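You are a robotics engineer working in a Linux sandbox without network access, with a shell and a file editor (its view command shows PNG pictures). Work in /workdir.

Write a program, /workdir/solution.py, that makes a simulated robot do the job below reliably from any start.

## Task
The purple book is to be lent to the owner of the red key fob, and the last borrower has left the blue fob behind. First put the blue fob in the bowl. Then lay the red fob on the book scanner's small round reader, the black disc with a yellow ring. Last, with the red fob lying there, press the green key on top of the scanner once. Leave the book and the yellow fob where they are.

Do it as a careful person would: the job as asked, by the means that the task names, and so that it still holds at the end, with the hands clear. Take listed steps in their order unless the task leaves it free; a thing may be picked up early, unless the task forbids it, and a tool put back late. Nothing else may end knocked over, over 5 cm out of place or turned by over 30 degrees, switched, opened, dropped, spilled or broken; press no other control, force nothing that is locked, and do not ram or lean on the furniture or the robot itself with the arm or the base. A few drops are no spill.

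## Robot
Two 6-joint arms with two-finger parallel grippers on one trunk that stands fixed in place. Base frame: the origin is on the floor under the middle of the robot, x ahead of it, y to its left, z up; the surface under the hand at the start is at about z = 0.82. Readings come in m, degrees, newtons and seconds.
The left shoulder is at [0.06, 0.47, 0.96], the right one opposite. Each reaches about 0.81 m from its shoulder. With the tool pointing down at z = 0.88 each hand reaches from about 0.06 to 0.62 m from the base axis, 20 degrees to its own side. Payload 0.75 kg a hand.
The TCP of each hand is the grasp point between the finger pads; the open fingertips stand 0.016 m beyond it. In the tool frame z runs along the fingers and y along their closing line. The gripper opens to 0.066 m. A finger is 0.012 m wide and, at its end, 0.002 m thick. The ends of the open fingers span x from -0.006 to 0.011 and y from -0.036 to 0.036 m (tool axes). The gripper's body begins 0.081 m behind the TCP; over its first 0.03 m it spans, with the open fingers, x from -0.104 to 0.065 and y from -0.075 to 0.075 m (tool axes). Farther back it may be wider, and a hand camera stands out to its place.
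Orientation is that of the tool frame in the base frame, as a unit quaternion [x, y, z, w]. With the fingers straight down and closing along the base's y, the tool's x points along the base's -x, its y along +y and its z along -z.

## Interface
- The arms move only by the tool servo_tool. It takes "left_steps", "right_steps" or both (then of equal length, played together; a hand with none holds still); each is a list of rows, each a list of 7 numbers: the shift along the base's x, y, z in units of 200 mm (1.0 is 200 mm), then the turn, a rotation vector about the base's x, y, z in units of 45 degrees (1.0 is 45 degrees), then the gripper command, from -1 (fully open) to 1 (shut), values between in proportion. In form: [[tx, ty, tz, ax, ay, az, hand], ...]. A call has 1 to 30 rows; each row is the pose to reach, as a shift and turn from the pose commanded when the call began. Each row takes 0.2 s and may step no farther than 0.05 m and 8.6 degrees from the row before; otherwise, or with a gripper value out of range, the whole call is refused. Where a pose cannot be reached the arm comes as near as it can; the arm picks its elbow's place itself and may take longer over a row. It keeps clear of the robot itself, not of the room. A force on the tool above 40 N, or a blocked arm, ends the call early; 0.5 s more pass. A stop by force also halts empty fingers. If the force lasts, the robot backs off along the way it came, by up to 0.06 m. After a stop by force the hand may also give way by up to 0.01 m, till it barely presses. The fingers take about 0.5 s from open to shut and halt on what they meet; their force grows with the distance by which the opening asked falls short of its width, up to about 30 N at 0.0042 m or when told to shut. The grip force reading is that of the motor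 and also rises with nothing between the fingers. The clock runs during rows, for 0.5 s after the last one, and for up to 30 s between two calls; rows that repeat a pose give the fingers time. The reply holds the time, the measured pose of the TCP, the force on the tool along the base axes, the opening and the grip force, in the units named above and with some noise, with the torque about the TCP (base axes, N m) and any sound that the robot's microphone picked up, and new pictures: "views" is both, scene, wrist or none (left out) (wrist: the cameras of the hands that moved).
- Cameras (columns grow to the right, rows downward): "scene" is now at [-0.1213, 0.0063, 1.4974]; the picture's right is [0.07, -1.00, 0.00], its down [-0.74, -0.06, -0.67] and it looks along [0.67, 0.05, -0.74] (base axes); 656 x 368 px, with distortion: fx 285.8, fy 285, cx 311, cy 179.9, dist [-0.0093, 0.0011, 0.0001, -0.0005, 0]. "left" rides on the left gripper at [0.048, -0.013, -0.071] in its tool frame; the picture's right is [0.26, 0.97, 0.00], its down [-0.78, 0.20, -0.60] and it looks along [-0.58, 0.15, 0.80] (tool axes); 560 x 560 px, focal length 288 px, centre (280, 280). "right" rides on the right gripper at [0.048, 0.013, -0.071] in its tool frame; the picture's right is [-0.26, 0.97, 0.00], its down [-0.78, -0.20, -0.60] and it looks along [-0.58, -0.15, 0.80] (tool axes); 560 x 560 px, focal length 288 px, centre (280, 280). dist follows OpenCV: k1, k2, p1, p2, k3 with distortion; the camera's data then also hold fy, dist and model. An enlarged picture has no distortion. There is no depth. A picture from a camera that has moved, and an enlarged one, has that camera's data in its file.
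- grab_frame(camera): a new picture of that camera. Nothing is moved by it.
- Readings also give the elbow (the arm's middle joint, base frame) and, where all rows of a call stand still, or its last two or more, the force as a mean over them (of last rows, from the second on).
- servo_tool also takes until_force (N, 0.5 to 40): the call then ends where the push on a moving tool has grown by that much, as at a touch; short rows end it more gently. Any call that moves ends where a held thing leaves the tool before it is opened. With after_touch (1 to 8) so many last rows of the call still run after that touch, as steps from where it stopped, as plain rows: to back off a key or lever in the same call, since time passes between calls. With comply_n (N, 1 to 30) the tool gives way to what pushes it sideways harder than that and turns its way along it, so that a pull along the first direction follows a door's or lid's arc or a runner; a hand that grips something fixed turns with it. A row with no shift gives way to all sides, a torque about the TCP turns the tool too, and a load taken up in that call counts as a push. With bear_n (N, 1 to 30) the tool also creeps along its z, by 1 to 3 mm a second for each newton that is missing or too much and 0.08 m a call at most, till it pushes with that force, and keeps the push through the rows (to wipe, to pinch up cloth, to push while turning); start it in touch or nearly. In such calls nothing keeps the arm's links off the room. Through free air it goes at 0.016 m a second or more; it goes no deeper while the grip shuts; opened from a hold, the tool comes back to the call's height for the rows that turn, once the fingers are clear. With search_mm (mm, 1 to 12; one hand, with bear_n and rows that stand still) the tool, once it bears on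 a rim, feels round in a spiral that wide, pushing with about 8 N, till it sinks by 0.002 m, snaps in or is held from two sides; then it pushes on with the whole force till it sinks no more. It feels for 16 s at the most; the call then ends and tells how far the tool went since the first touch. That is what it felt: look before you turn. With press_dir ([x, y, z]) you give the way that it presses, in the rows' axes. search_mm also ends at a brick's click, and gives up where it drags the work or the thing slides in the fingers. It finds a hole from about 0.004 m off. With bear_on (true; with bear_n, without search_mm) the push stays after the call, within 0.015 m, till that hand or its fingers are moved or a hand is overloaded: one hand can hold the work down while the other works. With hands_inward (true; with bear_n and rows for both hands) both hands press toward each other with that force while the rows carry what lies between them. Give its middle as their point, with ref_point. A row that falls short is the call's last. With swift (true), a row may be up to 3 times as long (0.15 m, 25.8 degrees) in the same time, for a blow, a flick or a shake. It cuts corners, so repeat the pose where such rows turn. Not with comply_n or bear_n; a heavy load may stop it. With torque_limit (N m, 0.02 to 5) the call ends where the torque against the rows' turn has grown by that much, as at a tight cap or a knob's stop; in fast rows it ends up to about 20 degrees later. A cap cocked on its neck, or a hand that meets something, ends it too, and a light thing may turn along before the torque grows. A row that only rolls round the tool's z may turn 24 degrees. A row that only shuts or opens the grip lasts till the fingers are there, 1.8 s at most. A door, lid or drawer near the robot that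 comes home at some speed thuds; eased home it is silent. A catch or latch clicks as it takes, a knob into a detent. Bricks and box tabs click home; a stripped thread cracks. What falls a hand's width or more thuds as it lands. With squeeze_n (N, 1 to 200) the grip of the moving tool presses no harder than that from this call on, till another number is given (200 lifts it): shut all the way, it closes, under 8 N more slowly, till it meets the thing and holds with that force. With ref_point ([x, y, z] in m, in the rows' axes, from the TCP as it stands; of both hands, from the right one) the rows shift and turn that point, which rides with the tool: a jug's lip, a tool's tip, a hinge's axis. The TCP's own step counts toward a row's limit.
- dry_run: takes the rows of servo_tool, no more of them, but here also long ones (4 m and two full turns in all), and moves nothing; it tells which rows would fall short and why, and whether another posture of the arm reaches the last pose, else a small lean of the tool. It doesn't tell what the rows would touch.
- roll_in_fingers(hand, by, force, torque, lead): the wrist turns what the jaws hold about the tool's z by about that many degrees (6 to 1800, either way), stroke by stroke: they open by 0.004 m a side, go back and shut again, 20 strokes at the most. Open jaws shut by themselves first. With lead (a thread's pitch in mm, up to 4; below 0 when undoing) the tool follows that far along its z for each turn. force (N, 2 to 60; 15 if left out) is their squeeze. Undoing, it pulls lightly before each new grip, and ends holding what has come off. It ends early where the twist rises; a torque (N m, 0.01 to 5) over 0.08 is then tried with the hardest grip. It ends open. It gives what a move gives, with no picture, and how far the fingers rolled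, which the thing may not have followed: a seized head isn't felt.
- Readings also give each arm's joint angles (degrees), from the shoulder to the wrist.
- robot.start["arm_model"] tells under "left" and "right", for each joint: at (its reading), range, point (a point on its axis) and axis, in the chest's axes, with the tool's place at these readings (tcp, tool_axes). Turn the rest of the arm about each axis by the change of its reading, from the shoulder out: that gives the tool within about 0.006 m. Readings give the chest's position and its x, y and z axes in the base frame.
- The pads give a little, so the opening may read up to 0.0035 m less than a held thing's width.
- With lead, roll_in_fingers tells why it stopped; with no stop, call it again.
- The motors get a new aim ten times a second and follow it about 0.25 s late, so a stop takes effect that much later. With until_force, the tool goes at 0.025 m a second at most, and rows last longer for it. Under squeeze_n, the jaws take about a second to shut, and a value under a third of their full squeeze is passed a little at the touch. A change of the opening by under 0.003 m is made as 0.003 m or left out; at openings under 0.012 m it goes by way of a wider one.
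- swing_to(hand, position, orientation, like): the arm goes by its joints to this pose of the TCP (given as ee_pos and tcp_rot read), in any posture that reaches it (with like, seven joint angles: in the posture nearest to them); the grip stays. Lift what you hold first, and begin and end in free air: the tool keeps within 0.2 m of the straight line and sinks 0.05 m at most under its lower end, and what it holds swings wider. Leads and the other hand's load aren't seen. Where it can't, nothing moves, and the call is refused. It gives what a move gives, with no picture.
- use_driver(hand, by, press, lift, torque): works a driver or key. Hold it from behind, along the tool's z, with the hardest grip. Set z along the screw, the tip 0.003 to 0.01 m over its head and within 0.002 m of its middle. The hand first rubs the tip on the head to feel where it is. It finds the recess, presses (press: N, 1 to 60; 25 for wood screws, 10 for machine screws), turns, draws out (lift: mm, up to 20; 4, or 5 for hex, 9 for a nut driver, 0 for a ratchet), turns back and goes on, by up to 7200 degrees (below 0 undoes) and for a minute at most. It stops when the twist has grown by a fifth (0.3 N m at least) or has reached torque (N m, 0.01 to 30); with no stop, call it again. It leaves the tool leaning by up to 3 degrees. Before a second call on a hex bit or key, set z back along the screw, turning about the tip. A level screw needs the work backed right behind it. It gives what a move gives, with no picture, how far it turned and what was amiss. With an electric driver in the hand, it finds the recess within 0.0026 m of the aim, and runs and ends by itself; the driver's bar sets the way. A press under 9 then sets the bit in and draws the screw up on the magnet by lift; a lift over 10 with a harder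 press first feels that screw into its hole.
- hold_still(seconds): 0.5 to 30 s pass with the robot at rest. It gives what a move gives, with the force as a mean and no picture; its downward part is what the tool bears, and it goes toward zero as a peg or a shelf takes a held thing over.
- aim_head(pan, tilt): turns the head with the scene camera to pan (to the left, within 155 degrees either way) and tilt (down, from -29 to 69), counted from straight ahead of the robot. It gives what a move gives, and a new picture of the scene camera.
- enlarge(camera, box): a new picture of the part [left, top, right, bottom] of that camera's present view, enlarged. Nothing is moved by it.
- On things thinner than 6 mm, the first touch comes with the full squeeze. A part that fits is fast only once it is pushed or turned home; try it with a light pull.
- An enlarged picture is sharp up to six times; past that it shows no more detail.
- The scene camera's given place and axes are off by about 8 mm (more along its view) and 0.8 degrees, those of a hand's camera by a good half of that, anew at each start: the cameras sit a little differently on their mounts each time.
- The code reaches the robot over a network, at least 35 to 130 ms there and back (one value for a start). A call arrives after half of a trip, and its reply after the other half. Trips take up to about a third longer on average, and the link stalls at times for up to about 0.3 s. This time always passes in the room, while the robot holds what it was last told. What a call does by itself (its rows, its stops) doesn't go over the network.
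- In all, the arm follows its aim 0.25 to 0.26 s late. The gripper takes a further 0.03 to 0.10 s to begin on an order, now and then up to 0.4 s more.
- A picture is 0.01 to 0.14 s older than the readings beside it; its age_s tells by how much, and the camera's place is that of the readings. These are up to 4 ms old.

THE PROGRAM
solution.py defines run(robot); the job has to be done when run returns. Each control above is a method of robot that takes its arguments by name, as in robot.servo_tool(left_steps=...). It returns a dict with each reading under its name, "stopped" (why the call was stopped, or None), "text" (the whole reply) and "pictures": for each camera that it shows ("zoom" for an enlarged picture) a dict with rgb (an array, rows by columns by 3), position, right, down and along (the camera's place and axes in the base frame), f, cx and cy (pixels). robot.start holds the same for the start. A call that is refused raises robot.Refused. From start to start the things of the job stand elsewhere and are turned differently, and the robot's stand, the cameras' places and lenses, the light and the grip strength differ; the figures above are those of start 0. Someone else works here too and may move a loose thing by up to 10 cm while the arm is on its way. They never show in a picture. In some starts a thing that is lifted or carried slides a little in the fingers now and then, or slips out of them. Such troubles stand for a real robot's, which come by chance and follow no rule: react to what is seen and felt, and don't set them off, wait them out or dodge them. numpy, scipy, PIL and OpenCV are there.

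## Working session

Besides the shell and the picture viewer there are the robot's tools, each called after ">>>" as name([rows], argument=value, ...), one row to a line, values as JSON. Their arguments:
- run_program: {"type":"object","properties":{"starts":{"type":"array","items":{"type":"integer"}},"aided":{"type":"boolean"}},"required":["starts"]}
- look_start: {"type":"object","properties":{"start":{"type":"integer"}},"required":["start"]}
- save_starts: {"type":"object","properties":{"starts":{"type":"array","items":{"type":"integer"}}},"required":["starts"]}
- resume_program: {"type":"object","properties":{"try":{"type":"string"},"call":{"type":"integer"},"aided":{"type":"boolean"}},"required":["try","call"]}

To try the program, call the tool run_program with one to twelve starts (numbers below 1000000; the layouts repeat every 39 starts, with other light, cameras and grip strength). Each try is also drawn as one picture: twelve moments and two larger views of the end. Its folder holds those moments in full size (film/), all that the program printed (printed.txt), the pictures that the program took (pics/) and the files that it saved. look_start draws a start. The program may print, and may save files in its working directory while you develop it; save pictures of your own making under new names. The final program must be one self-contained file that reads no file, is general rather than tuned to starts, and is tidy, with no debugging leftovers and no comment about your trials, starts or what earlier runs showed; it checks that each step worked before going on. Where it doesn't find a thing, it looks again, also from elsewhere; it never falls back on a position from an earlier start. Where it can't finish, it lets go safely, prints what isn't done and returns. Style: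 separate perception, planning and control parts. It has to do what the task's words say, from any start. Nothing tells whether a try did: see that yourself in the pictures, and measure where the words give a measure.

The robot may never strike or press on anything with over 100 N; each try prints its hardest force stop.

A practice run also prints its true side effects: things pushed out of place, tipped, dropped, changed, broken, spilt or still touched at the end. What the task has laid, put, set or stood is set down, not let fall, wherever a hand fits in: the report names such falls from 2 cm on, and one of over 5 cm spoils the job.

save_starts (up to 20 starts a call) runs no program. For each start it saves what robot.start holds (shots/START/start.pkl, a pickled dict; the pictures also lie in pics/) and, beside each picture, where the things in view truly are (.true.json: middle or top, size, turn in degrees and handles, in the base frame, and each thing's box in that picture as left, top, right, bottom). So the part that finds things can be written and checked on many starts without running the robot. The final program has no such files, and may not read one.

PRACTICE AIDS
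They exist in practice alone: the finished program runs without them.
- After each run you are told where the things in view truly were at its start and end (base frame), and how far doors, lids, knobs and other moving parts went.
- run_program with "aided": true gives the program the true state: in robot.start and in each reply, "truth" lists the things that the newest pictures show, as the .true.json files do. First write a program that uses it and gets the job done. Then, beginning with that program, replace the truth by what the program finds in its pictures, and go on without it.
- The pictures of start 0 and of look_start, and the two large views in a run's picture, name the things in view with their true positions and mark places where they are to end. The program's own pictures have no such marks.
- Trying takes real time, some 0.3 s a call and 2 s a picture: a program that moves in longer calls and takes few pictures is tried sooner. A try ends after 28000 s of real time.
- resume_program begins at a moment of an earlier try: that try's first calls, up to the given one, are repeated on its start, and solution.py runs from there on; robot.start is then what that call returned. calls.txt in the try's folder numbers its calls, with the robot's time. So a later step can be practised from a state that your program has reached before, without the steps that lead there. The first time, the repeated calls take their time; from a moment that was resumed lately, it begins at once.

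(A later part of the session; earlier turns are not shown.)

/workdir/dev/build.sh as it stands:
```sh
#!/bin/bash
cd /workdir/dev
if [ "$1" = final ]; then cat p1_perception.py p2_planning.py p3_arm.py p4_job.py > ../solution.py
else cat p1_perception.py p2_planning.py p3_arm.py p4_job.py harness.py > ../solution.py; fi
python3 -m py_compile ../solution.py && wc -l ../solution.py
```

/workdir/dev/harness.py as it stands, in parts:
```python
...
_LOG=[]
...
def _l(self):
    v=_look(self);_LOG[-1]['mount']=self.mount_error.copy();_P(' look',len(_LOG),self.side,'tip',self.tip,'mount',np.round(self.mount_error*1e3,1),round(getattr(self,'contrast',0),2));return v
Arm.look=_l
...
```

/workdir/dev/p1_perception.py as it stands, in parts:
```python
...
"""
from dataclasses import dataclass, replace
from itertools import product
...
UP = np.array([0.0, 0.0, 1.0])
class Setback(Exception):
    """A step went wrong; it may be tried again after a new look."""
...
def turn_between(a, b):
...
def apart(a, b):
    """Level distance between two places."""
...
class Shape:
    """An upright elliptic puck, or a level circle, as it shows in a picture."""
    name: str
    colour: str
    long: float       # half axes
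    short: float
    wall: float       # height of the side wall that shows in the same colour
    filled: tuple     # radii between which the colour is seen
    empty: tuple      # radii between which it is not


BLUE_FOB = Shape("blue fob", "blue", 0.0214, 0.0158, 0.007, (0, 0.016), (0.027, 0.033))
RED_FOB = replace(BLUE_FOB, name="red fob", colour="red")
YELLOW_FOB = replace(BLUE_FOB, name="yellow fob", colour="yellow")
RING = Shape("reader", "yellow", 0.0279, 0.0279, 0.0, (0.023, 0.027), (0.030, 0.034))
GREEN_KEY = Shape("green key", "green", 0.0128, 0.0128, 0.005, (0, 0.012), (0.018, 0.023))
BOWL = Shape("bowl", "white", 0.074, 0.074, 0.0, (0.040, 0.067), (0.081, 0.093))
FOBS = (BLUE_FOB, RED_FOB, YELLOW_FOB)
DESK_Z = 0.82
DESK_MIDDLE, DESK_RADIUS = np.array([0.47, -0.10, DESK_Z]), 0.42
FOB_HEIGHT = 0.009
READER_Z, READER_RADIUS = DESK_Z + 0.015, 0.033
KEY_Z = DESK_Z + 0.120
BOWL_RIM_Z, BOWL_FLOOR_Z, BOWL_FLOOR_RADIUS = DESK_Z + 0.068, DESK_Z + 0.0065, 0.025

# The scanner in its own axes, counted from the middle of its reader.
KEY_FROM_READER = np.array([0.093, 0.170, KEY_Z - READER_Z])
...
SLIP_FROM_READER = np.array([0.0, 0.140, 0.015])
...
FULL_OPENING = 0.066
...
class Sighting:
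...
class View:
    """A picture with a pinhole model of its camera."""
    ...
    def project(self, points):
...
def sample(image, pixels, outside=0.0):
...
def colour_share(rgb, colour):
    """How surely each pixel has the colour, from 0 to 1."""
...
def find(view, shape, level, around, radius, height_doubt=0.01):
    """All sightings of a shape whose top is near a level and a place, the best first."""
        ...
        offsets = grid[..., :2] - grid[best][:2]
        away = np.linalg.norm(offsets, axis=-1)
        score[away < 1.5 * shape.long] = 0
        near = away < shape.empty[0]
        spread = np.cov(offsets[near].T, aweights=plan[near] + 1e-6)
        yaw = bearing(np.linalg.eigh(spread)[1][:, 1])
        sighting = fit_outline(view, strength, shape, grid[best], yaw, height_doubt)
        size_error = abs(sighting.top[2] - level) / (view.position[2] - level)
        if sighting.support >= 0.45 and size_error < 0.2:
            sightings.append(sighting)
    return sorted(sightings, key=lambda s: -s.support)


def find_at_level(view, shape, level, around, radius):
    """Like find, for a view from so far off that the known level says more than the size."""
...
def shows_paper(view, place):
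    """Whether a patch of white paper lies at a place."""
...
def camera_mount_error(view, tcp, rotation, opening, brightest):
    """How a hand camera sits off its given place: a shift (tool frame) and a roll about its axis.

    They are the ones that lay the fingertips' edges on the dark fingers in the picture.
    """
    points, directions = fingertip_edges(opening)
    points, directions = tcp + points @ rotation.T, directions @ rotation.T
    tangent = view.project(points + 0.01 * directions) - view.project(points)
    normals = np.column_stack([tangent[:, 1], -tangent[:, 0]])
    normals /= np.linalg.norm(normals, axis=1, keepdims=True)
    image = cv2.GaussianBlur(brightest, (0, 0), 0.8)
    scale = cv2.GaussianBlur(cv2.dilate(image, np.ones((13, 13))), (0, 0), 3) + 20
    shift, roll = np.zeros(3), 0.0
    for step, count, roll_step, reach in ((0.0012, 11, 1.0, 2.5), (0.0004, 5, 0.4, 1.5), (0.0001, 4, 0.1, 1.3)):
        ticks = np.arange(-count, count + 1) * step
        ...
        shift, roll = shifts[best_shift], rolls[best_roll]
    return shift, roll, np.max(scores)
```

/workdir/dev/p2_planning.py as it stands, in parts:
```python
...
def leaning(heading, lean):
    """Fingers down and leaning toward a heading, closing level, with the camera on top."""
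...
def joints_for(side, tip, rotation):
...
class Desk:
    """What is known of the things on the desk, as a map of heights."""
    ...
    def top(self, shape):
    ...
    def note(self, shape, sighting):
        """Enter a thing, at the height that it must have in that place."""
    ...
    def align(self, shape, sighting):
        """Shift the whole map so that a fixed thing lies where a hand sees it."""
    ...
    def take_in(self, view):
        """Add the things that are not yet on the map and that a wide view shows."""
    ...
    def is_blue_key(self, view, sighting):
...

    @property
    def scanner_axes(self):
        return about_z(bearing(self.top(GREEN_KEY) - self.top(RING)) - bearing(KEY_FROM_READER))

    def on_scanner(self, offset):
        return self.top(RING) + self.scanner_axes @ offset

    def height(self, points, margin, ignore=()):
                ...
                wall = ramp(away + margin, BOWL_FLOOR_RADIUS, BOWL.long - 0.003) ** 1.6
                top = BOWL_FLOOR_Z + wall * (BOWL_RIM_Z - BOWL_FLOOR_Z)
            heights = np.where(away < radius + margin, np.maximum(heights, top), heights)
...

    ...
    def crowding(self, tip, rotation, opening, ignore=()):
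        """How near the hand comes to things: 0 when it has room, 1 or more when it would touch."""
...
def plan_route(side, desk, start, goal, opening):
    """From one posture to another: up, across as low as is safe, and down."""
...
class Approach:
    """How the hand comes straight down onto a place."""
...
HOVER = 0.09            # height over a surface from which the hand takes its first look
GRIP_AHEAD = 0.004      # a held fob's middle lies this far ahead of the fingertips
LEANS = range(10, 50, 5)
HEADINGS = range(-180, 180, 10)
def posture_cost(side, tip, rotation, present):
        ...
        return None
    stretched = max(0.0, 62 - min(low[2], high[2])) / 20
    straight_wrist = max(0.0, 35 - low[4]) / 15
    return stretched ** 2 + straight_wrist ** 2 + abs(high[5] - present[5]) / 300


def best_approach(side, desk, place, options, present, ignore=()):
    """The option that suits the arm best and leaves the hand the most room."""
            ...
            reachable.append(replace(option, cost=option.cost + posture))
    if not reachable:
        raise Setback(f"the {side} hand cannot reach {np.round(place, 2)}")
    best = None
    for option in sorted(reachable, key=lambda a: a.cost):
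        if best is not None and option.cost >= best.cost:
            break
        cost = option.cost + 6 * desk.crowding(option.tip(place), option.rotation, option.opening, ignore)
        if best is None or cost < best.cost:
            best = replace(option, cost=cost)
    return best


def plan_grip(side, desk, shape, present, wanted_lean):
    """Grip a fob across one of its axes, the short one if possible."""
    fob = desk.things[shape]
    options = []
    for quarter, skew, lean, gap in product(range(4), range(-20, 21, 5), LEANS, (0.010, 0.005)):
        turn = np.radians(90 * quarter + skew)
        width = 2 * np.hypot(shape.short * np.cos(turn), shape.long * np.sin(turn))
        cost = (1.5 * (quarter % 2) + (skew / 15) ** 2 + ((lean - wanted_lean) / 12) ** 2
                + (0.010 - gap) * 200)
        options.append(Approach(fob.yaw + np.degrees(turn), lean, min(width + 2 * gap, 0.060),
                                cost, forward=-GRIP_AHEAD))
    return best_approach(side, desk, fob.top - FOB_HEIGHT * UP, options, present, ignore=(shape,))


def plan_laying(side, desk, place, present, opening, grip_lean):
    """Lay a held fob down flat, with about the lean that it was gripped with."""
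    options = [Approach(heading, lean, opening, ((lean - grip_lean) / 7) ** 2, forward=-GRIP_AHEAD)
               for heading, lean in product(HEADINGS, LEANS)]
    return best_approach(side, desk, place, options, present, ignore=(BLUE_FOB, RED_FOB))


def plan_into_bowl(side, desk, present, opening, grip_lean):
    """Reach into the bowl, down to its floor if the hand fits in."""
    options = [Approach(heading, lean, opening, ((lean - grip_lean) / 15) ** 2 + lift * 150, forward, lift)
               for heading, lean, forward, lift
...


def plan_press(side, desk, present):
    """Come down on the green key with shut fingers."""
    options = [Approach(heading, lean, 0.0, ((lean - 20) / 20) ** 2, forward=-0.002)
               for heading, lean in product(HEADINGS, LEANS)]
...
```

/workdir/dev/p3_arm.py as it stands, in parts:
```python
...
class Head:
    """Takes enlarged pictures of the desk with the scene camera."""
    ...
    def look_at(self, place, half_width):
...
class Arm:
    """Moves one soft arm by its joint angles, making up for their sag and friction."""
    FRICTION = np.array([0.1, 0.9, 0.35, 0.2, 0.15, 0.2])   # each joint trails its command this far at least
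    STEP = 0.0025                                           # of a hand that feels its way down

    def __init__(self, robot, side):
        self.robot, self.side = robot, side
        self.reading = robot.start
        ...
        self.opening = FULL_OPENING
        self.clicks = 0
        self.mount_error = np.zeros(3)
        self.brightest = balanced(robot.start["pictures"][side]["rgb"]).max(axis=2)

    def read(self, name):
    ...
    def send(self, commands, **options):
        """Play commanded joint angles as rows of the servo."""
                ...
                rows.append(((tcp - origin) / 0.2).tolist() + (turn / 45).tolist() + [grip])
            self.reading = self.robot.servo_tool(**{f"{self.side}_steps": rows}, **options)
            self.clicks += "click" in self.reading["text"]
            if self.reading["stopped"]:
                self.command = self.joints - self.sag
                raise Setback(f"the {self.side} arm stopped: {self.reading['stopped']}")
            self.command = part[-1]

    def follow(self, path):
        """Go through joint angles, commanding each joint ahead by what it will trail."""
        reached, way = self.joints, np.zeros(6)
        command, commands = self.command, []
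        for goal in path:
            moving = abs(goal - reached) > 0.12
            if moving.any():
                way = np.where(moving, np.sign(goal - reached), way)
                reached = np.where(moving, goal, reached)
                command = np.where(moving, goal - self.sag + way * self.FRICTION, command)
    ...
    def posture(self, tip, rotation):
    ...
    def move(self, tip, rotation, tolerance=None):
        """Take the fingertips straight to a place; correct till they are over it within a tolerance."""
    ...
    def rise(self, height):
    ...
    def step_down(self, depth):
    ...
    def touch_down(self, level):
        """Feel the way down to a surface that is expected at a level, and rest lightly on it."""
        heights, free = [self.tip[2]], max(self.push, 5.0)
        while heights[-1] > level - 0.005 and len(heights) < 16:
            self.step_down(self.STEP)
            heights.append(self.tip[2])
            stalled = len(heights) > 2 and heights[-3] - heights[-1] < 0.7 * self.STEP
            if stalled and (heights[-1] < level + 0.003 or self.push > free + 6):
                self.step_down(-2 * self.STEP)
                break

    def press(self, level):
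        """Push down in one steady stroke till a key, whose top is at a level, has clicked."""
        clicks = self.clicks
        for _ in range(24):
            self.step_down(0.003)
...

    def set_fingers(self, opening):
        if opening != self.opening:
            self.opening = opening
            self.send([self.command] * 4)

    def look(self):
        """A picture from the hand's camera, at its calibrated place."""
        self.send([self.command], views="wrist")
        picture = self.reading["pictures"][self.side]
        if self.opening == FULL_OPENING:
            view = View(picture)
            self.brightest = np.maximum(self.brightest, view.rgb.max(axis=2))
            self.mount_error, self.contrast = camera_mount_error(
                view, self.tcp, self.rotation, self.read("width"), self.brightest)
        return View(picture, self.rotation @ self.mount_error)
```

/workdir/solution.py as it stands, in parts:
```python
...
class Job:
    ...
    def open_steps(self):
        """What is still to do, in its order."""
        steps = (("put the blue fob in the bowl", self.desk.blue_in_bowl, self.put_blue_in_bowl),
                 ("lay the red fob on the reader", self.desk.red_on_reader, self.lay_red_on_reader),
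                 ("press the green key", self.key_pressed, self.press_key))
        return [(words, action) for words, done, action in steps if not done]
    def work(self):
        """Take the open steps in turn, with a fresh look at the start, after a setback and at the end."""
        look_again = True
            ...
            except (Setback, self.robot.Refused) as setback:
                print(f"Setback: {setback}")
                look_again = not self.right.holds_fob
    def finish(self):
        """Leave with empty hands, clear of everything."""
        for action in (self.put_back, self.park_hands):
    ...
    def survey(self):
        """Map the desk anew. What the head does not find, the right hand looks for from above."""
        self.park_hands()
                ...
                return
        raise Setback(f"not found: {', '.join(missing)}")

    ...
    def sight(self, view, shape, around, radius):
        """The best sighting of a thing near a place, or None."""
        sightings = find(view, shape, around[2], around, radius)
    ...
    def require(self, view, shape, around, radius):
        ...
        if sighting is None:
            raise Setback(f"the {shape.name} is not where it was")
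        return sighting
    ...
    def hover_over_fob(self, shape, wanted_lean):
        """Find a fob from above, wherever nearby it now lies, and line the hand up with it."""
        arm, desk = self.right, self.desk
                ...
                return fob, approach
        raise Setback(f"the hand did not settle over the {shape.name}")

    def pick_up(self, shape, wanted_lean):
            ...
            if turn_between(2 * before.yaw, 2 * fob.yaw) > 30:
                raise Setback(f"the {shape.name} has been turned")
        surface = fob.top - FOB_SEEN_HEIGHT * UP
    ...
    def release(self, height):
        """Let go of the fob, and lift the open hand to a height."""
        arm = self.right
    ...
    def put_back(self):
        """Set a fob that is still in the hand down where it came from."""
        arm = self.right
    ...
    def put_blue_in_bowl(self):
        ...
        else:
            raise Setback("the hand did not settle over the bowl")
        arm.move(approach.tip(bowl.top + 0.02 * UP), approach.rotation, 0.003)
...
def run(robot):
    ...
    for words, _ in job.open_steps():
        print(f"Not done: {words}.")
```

```bash
cd /workdir/dev; cp -r /workdir/dev /workdir/dev_old; python3 - <<'E'
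def sub(s,a,b):
    assert s.count(a)==1,(s.count(a),a)
    return s.replace(a,b)
s=open('p1_perception.py').read()
s=sub(s,'from dataclasses import','from collections import Counter\nfrom dataclasses import')
s=sub(s,'''    empty: tuple      # radii between which it is not
''','''    empty: tuple      # radii between which it is not
    seen: float       # share of the outline that has to show
''')
s=sub(s,'(0, 0.016), (0.027, 0.033))','(0, 0.016), (0.027, 0.033), 0.50)')
s=sub(s,'(0.023, 0.027), (0.030, 0.034))','(0.023, 0.027), (0.030, 0.034), 0.42)')
s=sub(s,'(0, 0.012), (0.018, 0.023))','(0, 0.012), (0.018, 0.023), 0.55)')
s=sub(s,'(0.040, 0.067), (0.081, 0.093))','(0.040, 0.067), (0.081, 0.093), 0.38)')
s=sub(s,'sighting.support >= 0.45 and','sighting.support >= shape.seen and')
s=sub(s,'return shift, roll, np.max(scores)','return shift, roll')
s=s.rstrip('\n')+'\n\n\n'
open('p1_perception.py','w').write(s)

s=open('p2_planning.py').read()
s=sub(s,'GRIP_AHEAD = 0.004      #','GRIP_AHEAD = 0.0025     #')
s=sub(s,'''    stretched = max(0.0, 62 - min(low[2], high[2])) / 20
''','''    stretched = max(0.0, 62 - (low[2] + high[2]) / 2) / 20
''')
s=sub(s,'''    fob = desk.things[shape]
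    options = []
    for quarter, skew, lean, gap in product(range(4), range(-20, 21, 5), LEANS, (0.010, 0.005)):
        turn = np.radians(90 * quarter + skew)
        width = 2 * np.hypot(shape.short * np.cos(turn), shape.long * np.sin(turn))
        cost = (1.5 * (quarter % 2) + (skew / 15) ** 2 + ((lean - wanted_lean) / 12) ** 2
                + (0.010 - gap) * 200)
        options.append(Approach(fob.yaw + np.degrees(turn), lean, min(width + 2 * gap, 0.060),
                                cost, forward=-GRIP_AHEAD))
    return best_approach(side, desk, fob.top - FOB_HEIGHT * UP, options, present, ignore=(shape,))
''','''    fob = desk.things[shape]
    skews = (0, 5, -5, 10, -10, 20, -20, 30, -30, 45)
    options = []
    for quarter, skew, lean, gap, behind in product(range(4), skews, LEANS, (0.010, 0.005), (0.0, 0.008)):
        turn = np.radians(90 * quarter + skew)
        width = 2 * np.hypot(shape.short * np.cos(turn), shape.long * np.sin(turn))
        cost = (1.5 * (quarter % 2) + abs(skew / 15) ** 1.5 + ((lean - wanted_lean) / 12) ** 2
                + (0.010 - gap) * 200 + behind * 400)
        options.append(Approach(fob.yaw + np.degrees(turn), lean, min(width + 2 * gap, 0.060),
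                                cost, forward=-GRIP_AHEAD - behind))
    return best_approach(side, desk, fob.top - FOB_HEIGHT * UP, options, present, ignore=(shape,))
''')
s=sub(s,'((lean - grip_lean) / 15) ** 2 + lift * 150','((lean - grip_lean) / 15) ** 2 + lift * 300')
s=s.rstrip('\n')+'\n\n\n'
open('p2_planning.py','w').write(s)

s=open('p3_arm.py').read().lstrip('\n')
s=sub(s,'''    STEP = 0.0025                                           # of a hand that feels its way down
''','''    STEP = 0.0025                                           # of a hand that feels its way down
    SQUEEZE = 8                                             # newtons; plenty for a fob
    FOB_WIDTHS = (0.024, 0.050)
''')
s=sub(s,'''        self.clicks = 0
        self.mount_error = np.zeros(3)
''','''        self.holding = False
        self.clicks = 0
        self.camera_shift, self.camera_roll = np.zeros(3), 0.0
''')
s=sub(s,'''    @property
    def holds_fob(self):
        return self.opening == 0 and 0.024 < self.read("width") < 0.050

''','')
s=sub(s,'''            self.reading = self.robot.servo_tool(**{f"{self.side}_steps": rows}, **options)
            self.clicks += "click" in self.reading["text"]
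            if self.reading["stopped"]:
                self.command = self.joints - self.sag
                raise Setback(f"the {self.side} arm stopped: {self.reading['stopped']}")
            self.command = part[-1]
''','''            self.reading = self.robot.servo_tool(**{f"{self.side}_steps": rows}, **options)
            self.command = part[-1]
            self.check_reading()

    def check_reading(self):
        """Note what was heard, and break off after a stop or the loss of the held fob."""
        self.clicks += "click" in self.reading["text"]
        stopped = self.reading["stopped"] or ""
        if stopped:
            self.command = self.joints - self.sag
        if self.holding and ("left the tool" in stopped or self.read("width") < self.FOB_WIDTHS[0]):
            self.holding, self.opening = False, self.read("width") + RELEASE_GAP
            raise Setback("the fob slipped out of the fingers")
        if stopped:
            raise Setback(f"the {self.side} arm {stopped}")
''')
s=sub(s,'''        heights, free = [self.tip[2]], max(self.push, 5.0)
        while heights[-1] > level - 0.005 and len(heights) < 16:
            self.step_down(self.STEP)
            heights.append(self.tip[2])
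            stalled = len(heights) > 2 and heights[-3] - heights[-1] < 0.7 * self.STEP
            if stalled and (heights[-1] < level + 0.003 or self.push > free + 6):
''','''        heights = [self.tip[2]]
        while heights[-1] > level - 0.007 and len(heights) < 16:
            self.step_down(self.STEP)
            heights.append(self.tip[2])
            stalled = len(heights) > 2 and heights[-3] - heights[-1] < 0.7 * self.STEP
            firm = 7 if heights[-1] < level + 0.004 else 11
            if self.push > (firm if stalled else 15):
''')
s=sub(s,'''    def set_fingers(self, opening):
        if opening != self.opening:
            self.opening = opening
            self.send([self.command] * 4)
''','''    def set_fingers(self, opening):
        if opening != self.opening:
            self.opening, self.holding = opening, False
            self.send([self.command] * 4, squeeze_n=self.SQUEEZE)

    def grip(self):
        """Shut the fingers on a fob; they open again if there is none between them."""
        opening = self.opening
        self.set_fingers(0)
        self.send([self.command] * 2)
        self.holding = self.FOB_WIDTHS[0] < self.read("width") < self.FOB_WIDTHS[1]
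        if not self.holding:
            self.set_fingers(opening)
            raise Setback("the fingers missed the fob")
''')
s=sub(s,'''            self.mount_error, self.contrast = camera_mount_error(
                view, self.tcp, self.rotation, self.read("width"), self.brightest)
        return View(picture, self.rotation @ self.mount_error)
''','''            self.camera_shift, self.camera_roll = camera_mount_error(
                view, self.tcp, self.rotation, self.read("width"), self.brightest)
        return View(picture, self.rotation @ self.camera_shift, self.camera_roll)
''')
s=s.rstrip('\n')+'\n\n\n'
open('p3_arm.py','w').write(s)

s=open('p2_planning.py').read()
s=sub(s,'LEANS = range','RELEASE_GAP = 0.010     # the fingers open by this much to let go\nLEANS = range')
open('p2_planning.py','w').write(s)

s=open('harness.py').read()
s=s.replace("_LOG[-1]['mount']=self.mount_error.copy()","_LOG[-1]['mount']=self.camera_shift.copy();_LOG[-1]['roll']=self.camera_roll").replace("np.round(self.mount_error*1e3,1),round(getattr(self,'contrast',0),2)","np.round(self.camera_shift*1e3,1),round(self.camera_roll,2)")
open('harness.py','w').write(s)
E
cat > p4_job.py <<'E'
# --------------------------------------------------------------------- the job

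PARKED = {"left": (np.array([0.30, 0.42, 1.10]), leaning(20, 20)),
          "right": (np.array([0.32, -0.42, 1.10]), leaning(-30, 20))}
HEAD_LOOKS = (((0, 0, 0), 0.42), ((0.05, 0.12, 0.03), 0.26), ((-0.08, -0.15, 0), 0.28), ((0, 0, 0), 0.60))
HAND_LOOKS = ((0.45, -0.15, 1.06), (0.30, -0.25, 1.08), (0.36, 0.0, 1.06), (0.52, -0.32, 1.04))
FOB_SEEN_HEIGHT = 0.0055    # a fob's sloping wall makes it look this low
PRINTING_TIME = 6           # seconds from the key to the loan slip
ATTEMPTS = 14
REGRIPS = 3


class Job:
    def __init__(self, robot):
        self.robot = robot
        self.head = Head(robot)
        self.left, self.right = Arm(robot, "left"), Arm(robot, "right")
        self.desk = Desk()
        self.grip = None            # how the right hand took its fob, and where
        self.taken_at = None
        self.regrips = Counter()    # tries left to set down a fob that the hand has lost, wherever it fell
        self.key_touched = self.key_pressed = False

    def open_steps(self):
        """What is still to do, in its order."""
        blue_done = self.desk.blue_in_bowl and self.regrips[BLUE_FOB] <= 0
        red_done = self.desk.red_on_reader and self.regrips[RED_FOB] <= 0
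        steps = (("put the blue fob in the bowl", blue_done, self.put_blue_in_bowl),
                 ("lay the red fob on the reader", red_done, self.lay_red_on_reader),
                 ("press the green key", self.key_pressed, self.press_key))
        return [(words, action) for words, done, action in steps if not done]

    def work(self):
        """Take the open steps in turn, with a fresh look at the start, after a setback and at the end."""
        look_again = True
        for _ in range(ATTEMPTS):
            try:
                if look_again:
                    self.put_back()
                    self.survey()
                    if not self.open_steps():
                        return
                _, next_step = self.open_steps()[0]
                next_step()
                look_again = not self.open_steps()
            except (Setback, self.robot.Refused) as setback:
                print(f"Setback: {setback}")
                look_again = True

    def finish(self):
        """Leave with empty hands, clear of everything."""
        for action in (self.put_back, self.park_hands):
            try:
                action()
            except (Setback, self.robot.Refused) as setback:
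                print(f"Setback: {setback}")

    # Looking

    def survey(self):
        """Map the desk anew. What the head does not find, the right hand looks for from above."""
        self.park_hands()
        known, desk = self.desk, Desk()
        for view in self.wide_views(desk):
            desk.take_in(view)
            if known.blue_in_bowl and BOWL in desk.things and BLUE_FOB not in desk.things:
                desk.note(BLUE_FOB, desk.things[BOWL])    # hidden by the bowl's wall
            missing = [s.name for s in (RING, BOWL, BLUE_FOB, RED_FOB) if s not in desk.things]
            if not missing:
                self.desk = desk
                return
        raise Setback(f"not found: {', '.join(missing)}")

    def wide_views(self, desk):
        for offset, half_width in HEAD_LOOKS:
            yield self.head.look_at(DESK_MIDDLE + offset, half_width)
        over_bowl = [desk.top(BOWL) + [-0.03, 0, 0.12]] if BOWL in desk.things else []
        for tip in over_bowl + list(np.array(HAND_LOOKS)):
            self.travel(self.right, tip, leaning(0, 35))
            yield self.right.look()

    def sight(self, view, shape, around, radius):
        """The best sighting of a thing near a place, or None."""
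        sightings = find(view, shape, around[2], around, radius)
        if shape is BLUE_FOB:
            sightings = [s for s in sightings if not self.desk.is_blue_key(view, s)]
        return sightings[0] if sightings else None

    def require(self, view, shape, around, radius):
        sighting = self.sight(view, shape, around, radius)
        if sighting is None:
            raise Setback(f"the {shape.name} is not where it was")
        return sighting

    def update_surroundings(self, view, place):
        """Enter the reader and the bowl as the hand sees them, if they are near a place."""
        for shape, enter in ((RING, self.desk.align), (BOWL, self.desk.note)):
            if apart(self.desk.top(shape), place) < shape.long + 0.07:
                sighting = self.sight(view, shape, self.desk.top(shape), 0.04)
                if sighting:
                    enter(shape, sighting)

    def confirm_red_on_reader(self):
        """Make sure that the reader, unless an arm hides it, still bears the red fob."""
        reader = self.desk.top(RING)
        view = self.head.look_at(reader, 0.18)
        rings = find_at_level(view, RING, READER_Z, reader, 0.05)
        fobs = find_at_level(view, RED_FOB, READER_Z + FOB_HEIGHT, reader, 0.05)
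        if rings and not (fobs and apart(rings[0].top, fobs[0].top) < 0.015):
            raise Setback("the red fob is no longer on the reader")

    def slip_is_printed(self):
        self.robot.hold_still(seconds=PRINTING_TIME)
        slip = self.desk.on_scanner(SLIP_FROM_READER)
        return shows_paper(self.head.look_at(slip, 0.2), slip)

    # Moving

    def travel(self, arm, tip, rotation):
        arm.follow(plan_route(arm.side, self.desk, arm.joints, arm.posture(tip, rotation), arm.opening))

    def park(self, arm):
        tip, rotation = PARKED[arm.side]
        if np.linalg.norm(arm.tip - tip) > 0.05:
            arm.rise(DESK_Z + 0.17)
            if not arm.holding:
                arm.set_fingers(FULL_OPENING)
            self.travel(arm, tip, rotation)

    def park_hands(self):
        self.park(self.left)
        self.park(self.right)

    def hover_over_fob(self, shape, wanted_lean):
        """Find a fob from above, wherever nearby it now lies, and line the hand up with it."""
        arm, desk = self.right, self.desk
        approach = plan_grip(arm.side, desk, shape, arm.joints, wanted_lean)
        for _ in range(4):
            self.travel(arm, approach.tip(desk.top(shape) + (HOVER - FOB_HEIGHT) * UP), approach.rotation)
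            view = arm.look()
            self.update_surroundings(view, arm.tip)
            fob = self.require(view, shape, desk.top(shape), 0.13)
            desk.note(shape, fob)
            before, approach = approach, plan_grip(arm.side, desk, shape, arm.joints, wanted_lean)
            if apart(fob.top, arm.tip) < 0.025 and turn_between(before.heading, approach.heading) < 15:
                return fob, approach
        raise Setback(f"the hand did not settle over the {shape.name}")

    def pick_up(self, shape, wanted_lean):
        arm = self.right
        self.regrips[shape] -= 1
        fob, approach = self.hover_over_fob(shape, wanted_lean)
        arm.opening = approach.opening
        for height in (0.055, 0.025, 0.014):
            arm.move(approach.tip(fob.top + (height - FOB_SEEN_HEIGHT) * UP), approach.rotation, 0.003)
            before, fob = fob, self.require(arm.look(), shape, fob.top, 0.015)
            if turn_between(2 * before.yaw, 2 * fob.yaw) > 30:
                raise Setback(f"the {shape.name} has been turned")
        surface = fob.top - FOB_SEEN_HEIGHT * UP
        arm.move(approach.tip(surface + 0.004 * UP), approach.rotation)
        arm.touch_down(surface[2])
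        arm.grip()
        self.grip, self.taken_at, self.regrips[shape] = approach, arm.tip, REGRIPS
        del self.desk.things[shape]
        arm.rise(surface[2] + 0.035)

    def release(self, height):
        """Let go of the fob, and lift the open hand to a height."""
        arm = self.right
        arm.set_fingers(arm.read("width") + RELEASE_GAP)
        arm.rise(height)
        arm.set_fingers(FULL_OPENING)

    def put_back(self):
        """Set a fob that is still in the hand down where it came from."""
        arm = self.right
        if arm.holding:
            self.travel(arm, self.taken_at + 0.04 * UP, self.grip.rotation)
            arm.move(self.taken_at + 0.008 * UP, self.grip.rotation, 0.003)
            arm.touch_down(self.taken_at[2])
            self.release(self.taken_at[2] + HOVER)

    # The three steps

    def put_blue_in_bowl(self):
        arm, desk = self.right, self.desk
        opening = 2 * BLUE_FOB.short + RELEASE_GAP
        self.pick_up(BLUE_FOB, plan_into_bowl(arm.side, desk, arm.joints, opening, USUAL_LEAN).lean)
        for _ in range(4):
            approach = plan_into_bowl(arm.side, desk, arm.joints, arm.read("width") + RELEASE_GAP, self.grip.lean)
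            self.travel(arm, approach.tip(desk.top(BOWL) + 0.04 * UP), approach.rotation)
            bowl = self.require(arm.look(), BOWL, desk.top(BOWL), 0.13)
            desk.note(BOWL, bowl)
            if apart(bowl.top, arm.tip) < 0.03:
                break
        else:
            raise Setback("the hand did not settle over the bowl")
        arm.move(approach.tip(bowl.top + 0.02 * UP), approach.rotation, 0.003)
        bowl = self.require(arm.look(), BOWL, bowl.top, 0.02)
        floor = bowl.top - BOWL_DEPTH * UP
        arm.move(approach.tip(floor + 0.03 * UP), approach.rotation, 0.003)
        if approach.lift:
            arm.move(approach.tip(floor), approach.rotation)
        else:
            arm.move(approach.tip(floor + 0.010 * UP), approach.rotation)
            arm.touch_down(floor[2])
        self.regrips[BLUE_FOB] = 0
        self.release(bowl.top[2] + 0.045)

        view = arm.look()
        desk.note(BOWL, self.require(view, BOWL, bowl.top, 0.04))
        desk.note(BLUE_FOB, self.require(view, BLUE_FOB, floor + FOB_HEIGHT * UP, 0.08))

    def lay_red_on_reader(self):
        arm, desk = self.right, self.desk
        opening = 2 * RED_FOB.short + RELEASE_GAP
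        self.pick_up(RED_FOB, plan_laying(arm.side, desk, arm.joints, opening, USUAL_LEAN).lean)
        reader = desk.top(RING)
        approach = plan_laying(arm.side, desk, arm.joints, arm.read("width") + RELEASE_GAP, self.grip.lean)
        self.travel(arm, approach.tip(reader + 0.05 * UP), approach.rotation)
        to_tip = approach.tip(reader) - reader
        for height in (0.026, 0.015, 0.011):
            arm.move(reader + to_tip + height * UP, approach.rotation, 0.003)
            view = arm.look()
            fob = self.sight(view, RED_FOB, arm.tip + FOB_SEEN_HEIGHT * UP, 0.025)
            ring = self.sight(view, RING, reader, 0.03)
            if fob:
                to_tip = (arm.tip - fob.top) * [1, 1, 0]
            if ring:
                reader = ring.top
        arm.move(reader + to_tip + 0.006 * UP, approach.rotation)
        arm.touch_down(reader[2])
        self.regrips[RED_FOB] = 0
        self.release(reader[2] + 0.06)

        view = arm.look()
        desk.align(RING, self.require(view, RING, reader, 0.03))
        desk.note(RED_FOB, self.require(view, RED_FOB, reader + FOB_HEIGHT * UP, 0.08))

    def press_key(self):
        """Press once. A stroke without a click is repeated only if no loan slip has come."""
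        arm, desk = self.left, self.desk
        self.park(self.right)
        if self.key_touched and self.slip_is_printed():
            self.key_pressed = True
            return
        approach = plan_press(arm.side, desk, arm.joints)
        key = desk.top(GREEN_KEY)
        self.travel(arm, approach.tip(key + HOVER * UP), approach.rotation)
        key = self.require(arm.look(), GREEN_KEY, key, 0.05).top
        for height in (0.05, 0.025, 0.016):
            arm.move(approach.tip(key + height * UP), approach.rotation, 0.003)
            key = self.require(arm.look(), GREEN_KEY, key, 0.02).top
        arm.set_fingers(0)
        arm.move(approach.tip(key + 0.012 * UP), approach.rotation, 0.002)

        self.confirm_red_on_reader()
        clicks, self.key_touched = arm.clicks, True
        try:
            arm.move(approach.tip(key + 0.003 * UP), approach.rotation)
            arm.press(key[2], clicks)
        finally:
            self.key_pressed = arm.clicks > clicks
        self.park(arm)


def run(robot):
    job = Job(robot)
    job.work()
    job.finish()
    for words, _ in job.open_steps():
        print(f"Not done: {words}.")
E
python3 - <<'E'
def sub(s,a,b):
    assert s.count(a)==1,(s.count(a),a)
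    return s.replace(a,b)
s=open('/workdir/dev/p1_perception.py').read()
s=sub(s,'DESK_Z + 0.0065, 0.025\n','DESK_Z + 0.0065, 0.025\nBOWL_DEPTH = BOWL_RIM_Z - BOWL_FLOOR_Z\n')
open('/workdir/dev/p1_perception.py','w').write(s)
s=open('/workdir/dev/p2_planning.py').read()
s=sub(s,'wall * (BOWL_RIM_Z - BOWL_FLOOR_Z)','wall * BOWL_DEPTH')
s=sub(s,'LEANS = range','USUAL_LEAN = 20\nLEANS = range')
s=sub(s,'''def plan_laying(side, desk, place, present, opening, grip_lean):
    """Lay a held fob down flat, with about the lean that it was gripped with."""''','''def plan_laying(side, desk, present, opening, grip_lean):
    """Lay a held fob flat on the reader, with about the lean that it was gripped with."""''')
s=sub(s,'best_approach(side, desk, place, options, present, ignore=(BLUE_FOB, RED_FOB))','best_approach(side, desk, desk.top(RING), options, present, ignore=(RED_FOB,))')
s=sub(s,'((lean - 20) / 20)','((lean - USUAL_LEAN) / 20)')
open('/workdir/dev/p2_planning.py','w').write(s)
s=open('/workdir/dev/p3_arm.py').read()
s=sub(s,'''    def press(self, level):
        """Push down in one steady stroke till a key, whose top is at a level, has clicked."""
        clicks = self.clicks
''','''    def press(self, level, clicks):
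        """Push down in one steady stroke on a key at a level, till one more click has been heard."""
''')
open('/workdir/dev/p3_arm.py','w').write(s)
E
./build.sh; cd ..; python3 - <<'E'
import json,glob,sys,numpy as np,time,pickle,os
os.chdir('/tmp')
sys.path.insert(0,'/workdir')
import solution as S
np.set_printoptions(precision=3,suppress=True)
for s in (5,9,11,21,0):
    T=json.load(open(glob.glob(f'/workdir/shots/{s}/pics/*scene*.true.json')[0]))['things']
    g=lambda n:[t for t in T if t['name']==n]
    d=S.Desk()
    d.note(S.RING,S.Sighting(np.array(g('book scanner fob reader')[0]['top']),0,1))
    d.note(S.GREEN_KEY,S.Sighting(np.array(g('book scanner lend key')[0]['centre']),0,1))
    d.note(S.BOWL,S.Sighting(np.array(g('cereal bowl')[0]['centre']),0,1))
    p=S.plan_into_bowl('right',d,np.zeros(6),0.042,20)
    p=S.plan_into_bowl('right',d,np.zeros(6),0.042,p.lean)
    floor=np.append(d.top(S.BOWL)[:2],S.BOWL_FLOOR_Z)
    print(s,d.top(S.BOWL),p.heading,p.lean,p.forward,p.lift,round(p.cost,2),S.joints_for('right',p.tip(floor),p.rotation).round(0),S.joints_for('right',p.tip(floor+[0,0,.1]),p.rotation))
    for yaw in(0,45,90,135):
        d.note(S.BLUE_FOB,S.Sighting(floor,yaw,1));t=time.time()
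        q=S.plan_grip('right',d,S.BLUE_FOB,np.zeros(6),p.lean)
        print('    regrip',yaw,q.heading,q.lean,round(q.opening,3),q.forward,round(q.cost,2),'crowd',round(d.crowding(q.tip(floor),q.rotation,q.opening,(S.BLUE_FOB,)),2),round(time.time()-t,1))
    del d.things[S.BLUE_FOB]
# slip before / after
for r in sorted(glob.glob('/workdir/runs/00[89]*')):
    L=pickle.load(open(r+'/log.pkl','rb'));Z=[x['pictures']['zoom'] for x in L if 'zoom' in x['pictures']]
    d=S.Desk();d.take_in(S.View(Z[0]));sl=d.on_scanner(S.SLIP_FROM_READER)
    ticks = np.linspace(-0.015, 0.015, 15);patch = sl + np.stack(np.meshgrid(ticks, ticks, [0.0]), axis=-1).reshape(-1, 3)
    print(r[-8:],[round(float(S.sample(S.colour_share(S.View(z).rgb,'white'),S.View(z).project(patch)).mean()),2) for z in Z])
E
```

```text
1155 ../solution.py
5 [ 0.657 -0.132  0.888] 20 35 0.006 0.01 5.21 [  31.   55.   48.  -10.   43. -163.] [  31.435   51.77    35.216   -7.641   58.779 -166.614]
    regrip 0 20.0 30 0.043 -0.0025 14.24 crowd 1.57 0.1
    regrip 45 40.0 30 0.042 -0.0025 6.83 crowd 0.55 0.1
    regrip 90 380.0 30 0.06 -0.0025 17.31 crowd 2.0 0.1
    regrip 135 400.0 30 0.06 -0.0025 16.0 crowd 2.0 0.1
9 [ 0.595 -0.132  0.888] 20 25 -0.0025 0.0 1.29 [  34.   47.   62.   -8.   47. -161.] [  34.336   41.821   52.152   -6.814   61.884 -163.736]
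    regrip 0 0.0 25 0.042 -0.0025 2.48 crowd 0.12 0.1
    regrip 45 45.0 25 0.042 -0.0025 2.29 crowd 0.12 0.1
    regrip 90 80.0 25 0.042 -0.0025 3.96 crowd 0.12 0.1
    regrip 135 405.0 25 0.053 -0.0025 6.11 crowd 0.5 0.2
11 [ 0.595 -0.139  0.888] 50 25 -0.0025 0.0 1.26 [ 29.  47.  62.  12.  48. 153.] [ 28.718  41.596  52.56    9.939  62.713 155.963]
    regrip 0 0.0 25 0.042 -0.0025 2.36 crowd 0.12 0.1
    regrip 45 45.0 25 0.042 -0.0025 2.26 crowd 0.12 0.1
    regrip 90 80.0 25 0.042 -0.0025 3.71 crowd 0.12 0.1
    regrip 135 405.0 25 0.053 -0.0025 6.07 crowd 0.5 0.1
21 [ 0.595 -0.151  0.888] 10 25 -0.0025 0.0 1.22 [  34.   46.   64.  -14.   48. -149.] [  34.268   40.313   54.88   -11.32    62.243 -152.448]
    regrip 0 0.0 25 0.042 -0.0025 2.24 crowd 0.12 0.1
    regrip 45 45.0 25 0.042 -0.0025 2.23 crowd 0.12 0.1
    regrip 90 80.0 25 0.042 -0.0025 3.38 crowd 0.12 0.1
    regrip 135 335.0 25 0.043 -0.0025 5.07 crowd 0.12 0.2
0 [ 0.465 -0.243  0.888] -150 20 -0.0025 0.0 0.72 [29. 45. 64. -0. 91. -1.] [ 29.371  40.163  53.806  -0.224 106.03   -0.653]
    regrip 0 180.0 20 0.042 -0.0025 1.78 crowd 0.12 0.2
    regrip 45 225.0 20 0.042 -0.0025 1.75 crowd 0.12 0.2
    regrip 90 270.0 20 0.042 -0.0025 1.87 crowd 0.12 0.2
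    regrip 135 135.0 20 0.042 -0.0025 1.91 crowd 0.12 0.3
8_start0 [0.0, 0.0, 0.0, 0.94, 0.99]
8_start1 [0.0, 0.0, 0.83, 0.94]
8_start2 [0.0, 0.0, 0.0, 0.85, 0.95]
8_start3 [0.0, 0.0, 0.0, 0.91, 0.99]
_start10 [0.0, 0.0, 0.92, 0.96]
_start11 [0.0, 0.0, 0.0, 0.88, 0.93]
_start12 [0.0, 0.0, 0.0, 0.0, 0.0, 0.0, 0.93, 1.0]
_start13 [0.0, 0.0, 0.93, 0.98]
_start14 [0.0, 0.0, 0.94, 0.99]
_start15 [0.0, 0.0, 0.92, 0.97]
9_start4 [0.0, 0.0, 0.0, 0.91, 0.95]
9_start5 [0.0, 0.0, 0.92, 0.95]
9_start6 [0.0, 0.0, 0.91, 0.98]
9_start7 [0.0, 0.0, 0.0, 0.75, 0.97]
9_start8 [0.0, 0.0, 0.0, 0.0, 0.0, 0.0, 0.0, 0.0, 0.0, 0.0, 0.0, 0.0]
9_start9 [0.0, 0.0, 0.0, 0.0, 0.8, 0.95]
```

```bash
cd /workdir/dev; python3 - <<'E'
def sub(s,a,b):
    assert s.count(a)==1,(s.count(a),a)
    return s.replace(a,b)
s=open('p2_planning.py').read()
s=sub(s,'''    if not reachable:
        raise Setback(f"the {side} hand cannot reach {np.round(place, 2)}")
    best = None
''','''    best = None
''')
s=sub(s,'''        cost = option.cost + 6 * desk.crowding(option.tip(place), option.rotation, option.opening, ignore)
        if best is None or cost < best.cost:
            best = replace(option, cost=cost)
    return best
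''','''        crowding = desk.crowding(option.tip(place), option.rotation, option.opening, ignore)
        cost = option.cost + 6 * crowding
        if crowding < MOST_CROWDING and (best is None or cost < best.cost):
            best = replace(option, cost=cost)
    if best is None:
        raise Setback(f"the {side} hand cannot get at {np.round(place, 2)}")
    return best
''')
s=sub(s,'USUAL_LEAN = 20\n','MOST_CROWDING = 2.5     # the hand may brush a thing, but not come down on it\nUSUAL_LEAN = 20\n')
open('p2_planning.py','w').write(s)
E
./build.sh
```

```text
1157 ../solution.py
```

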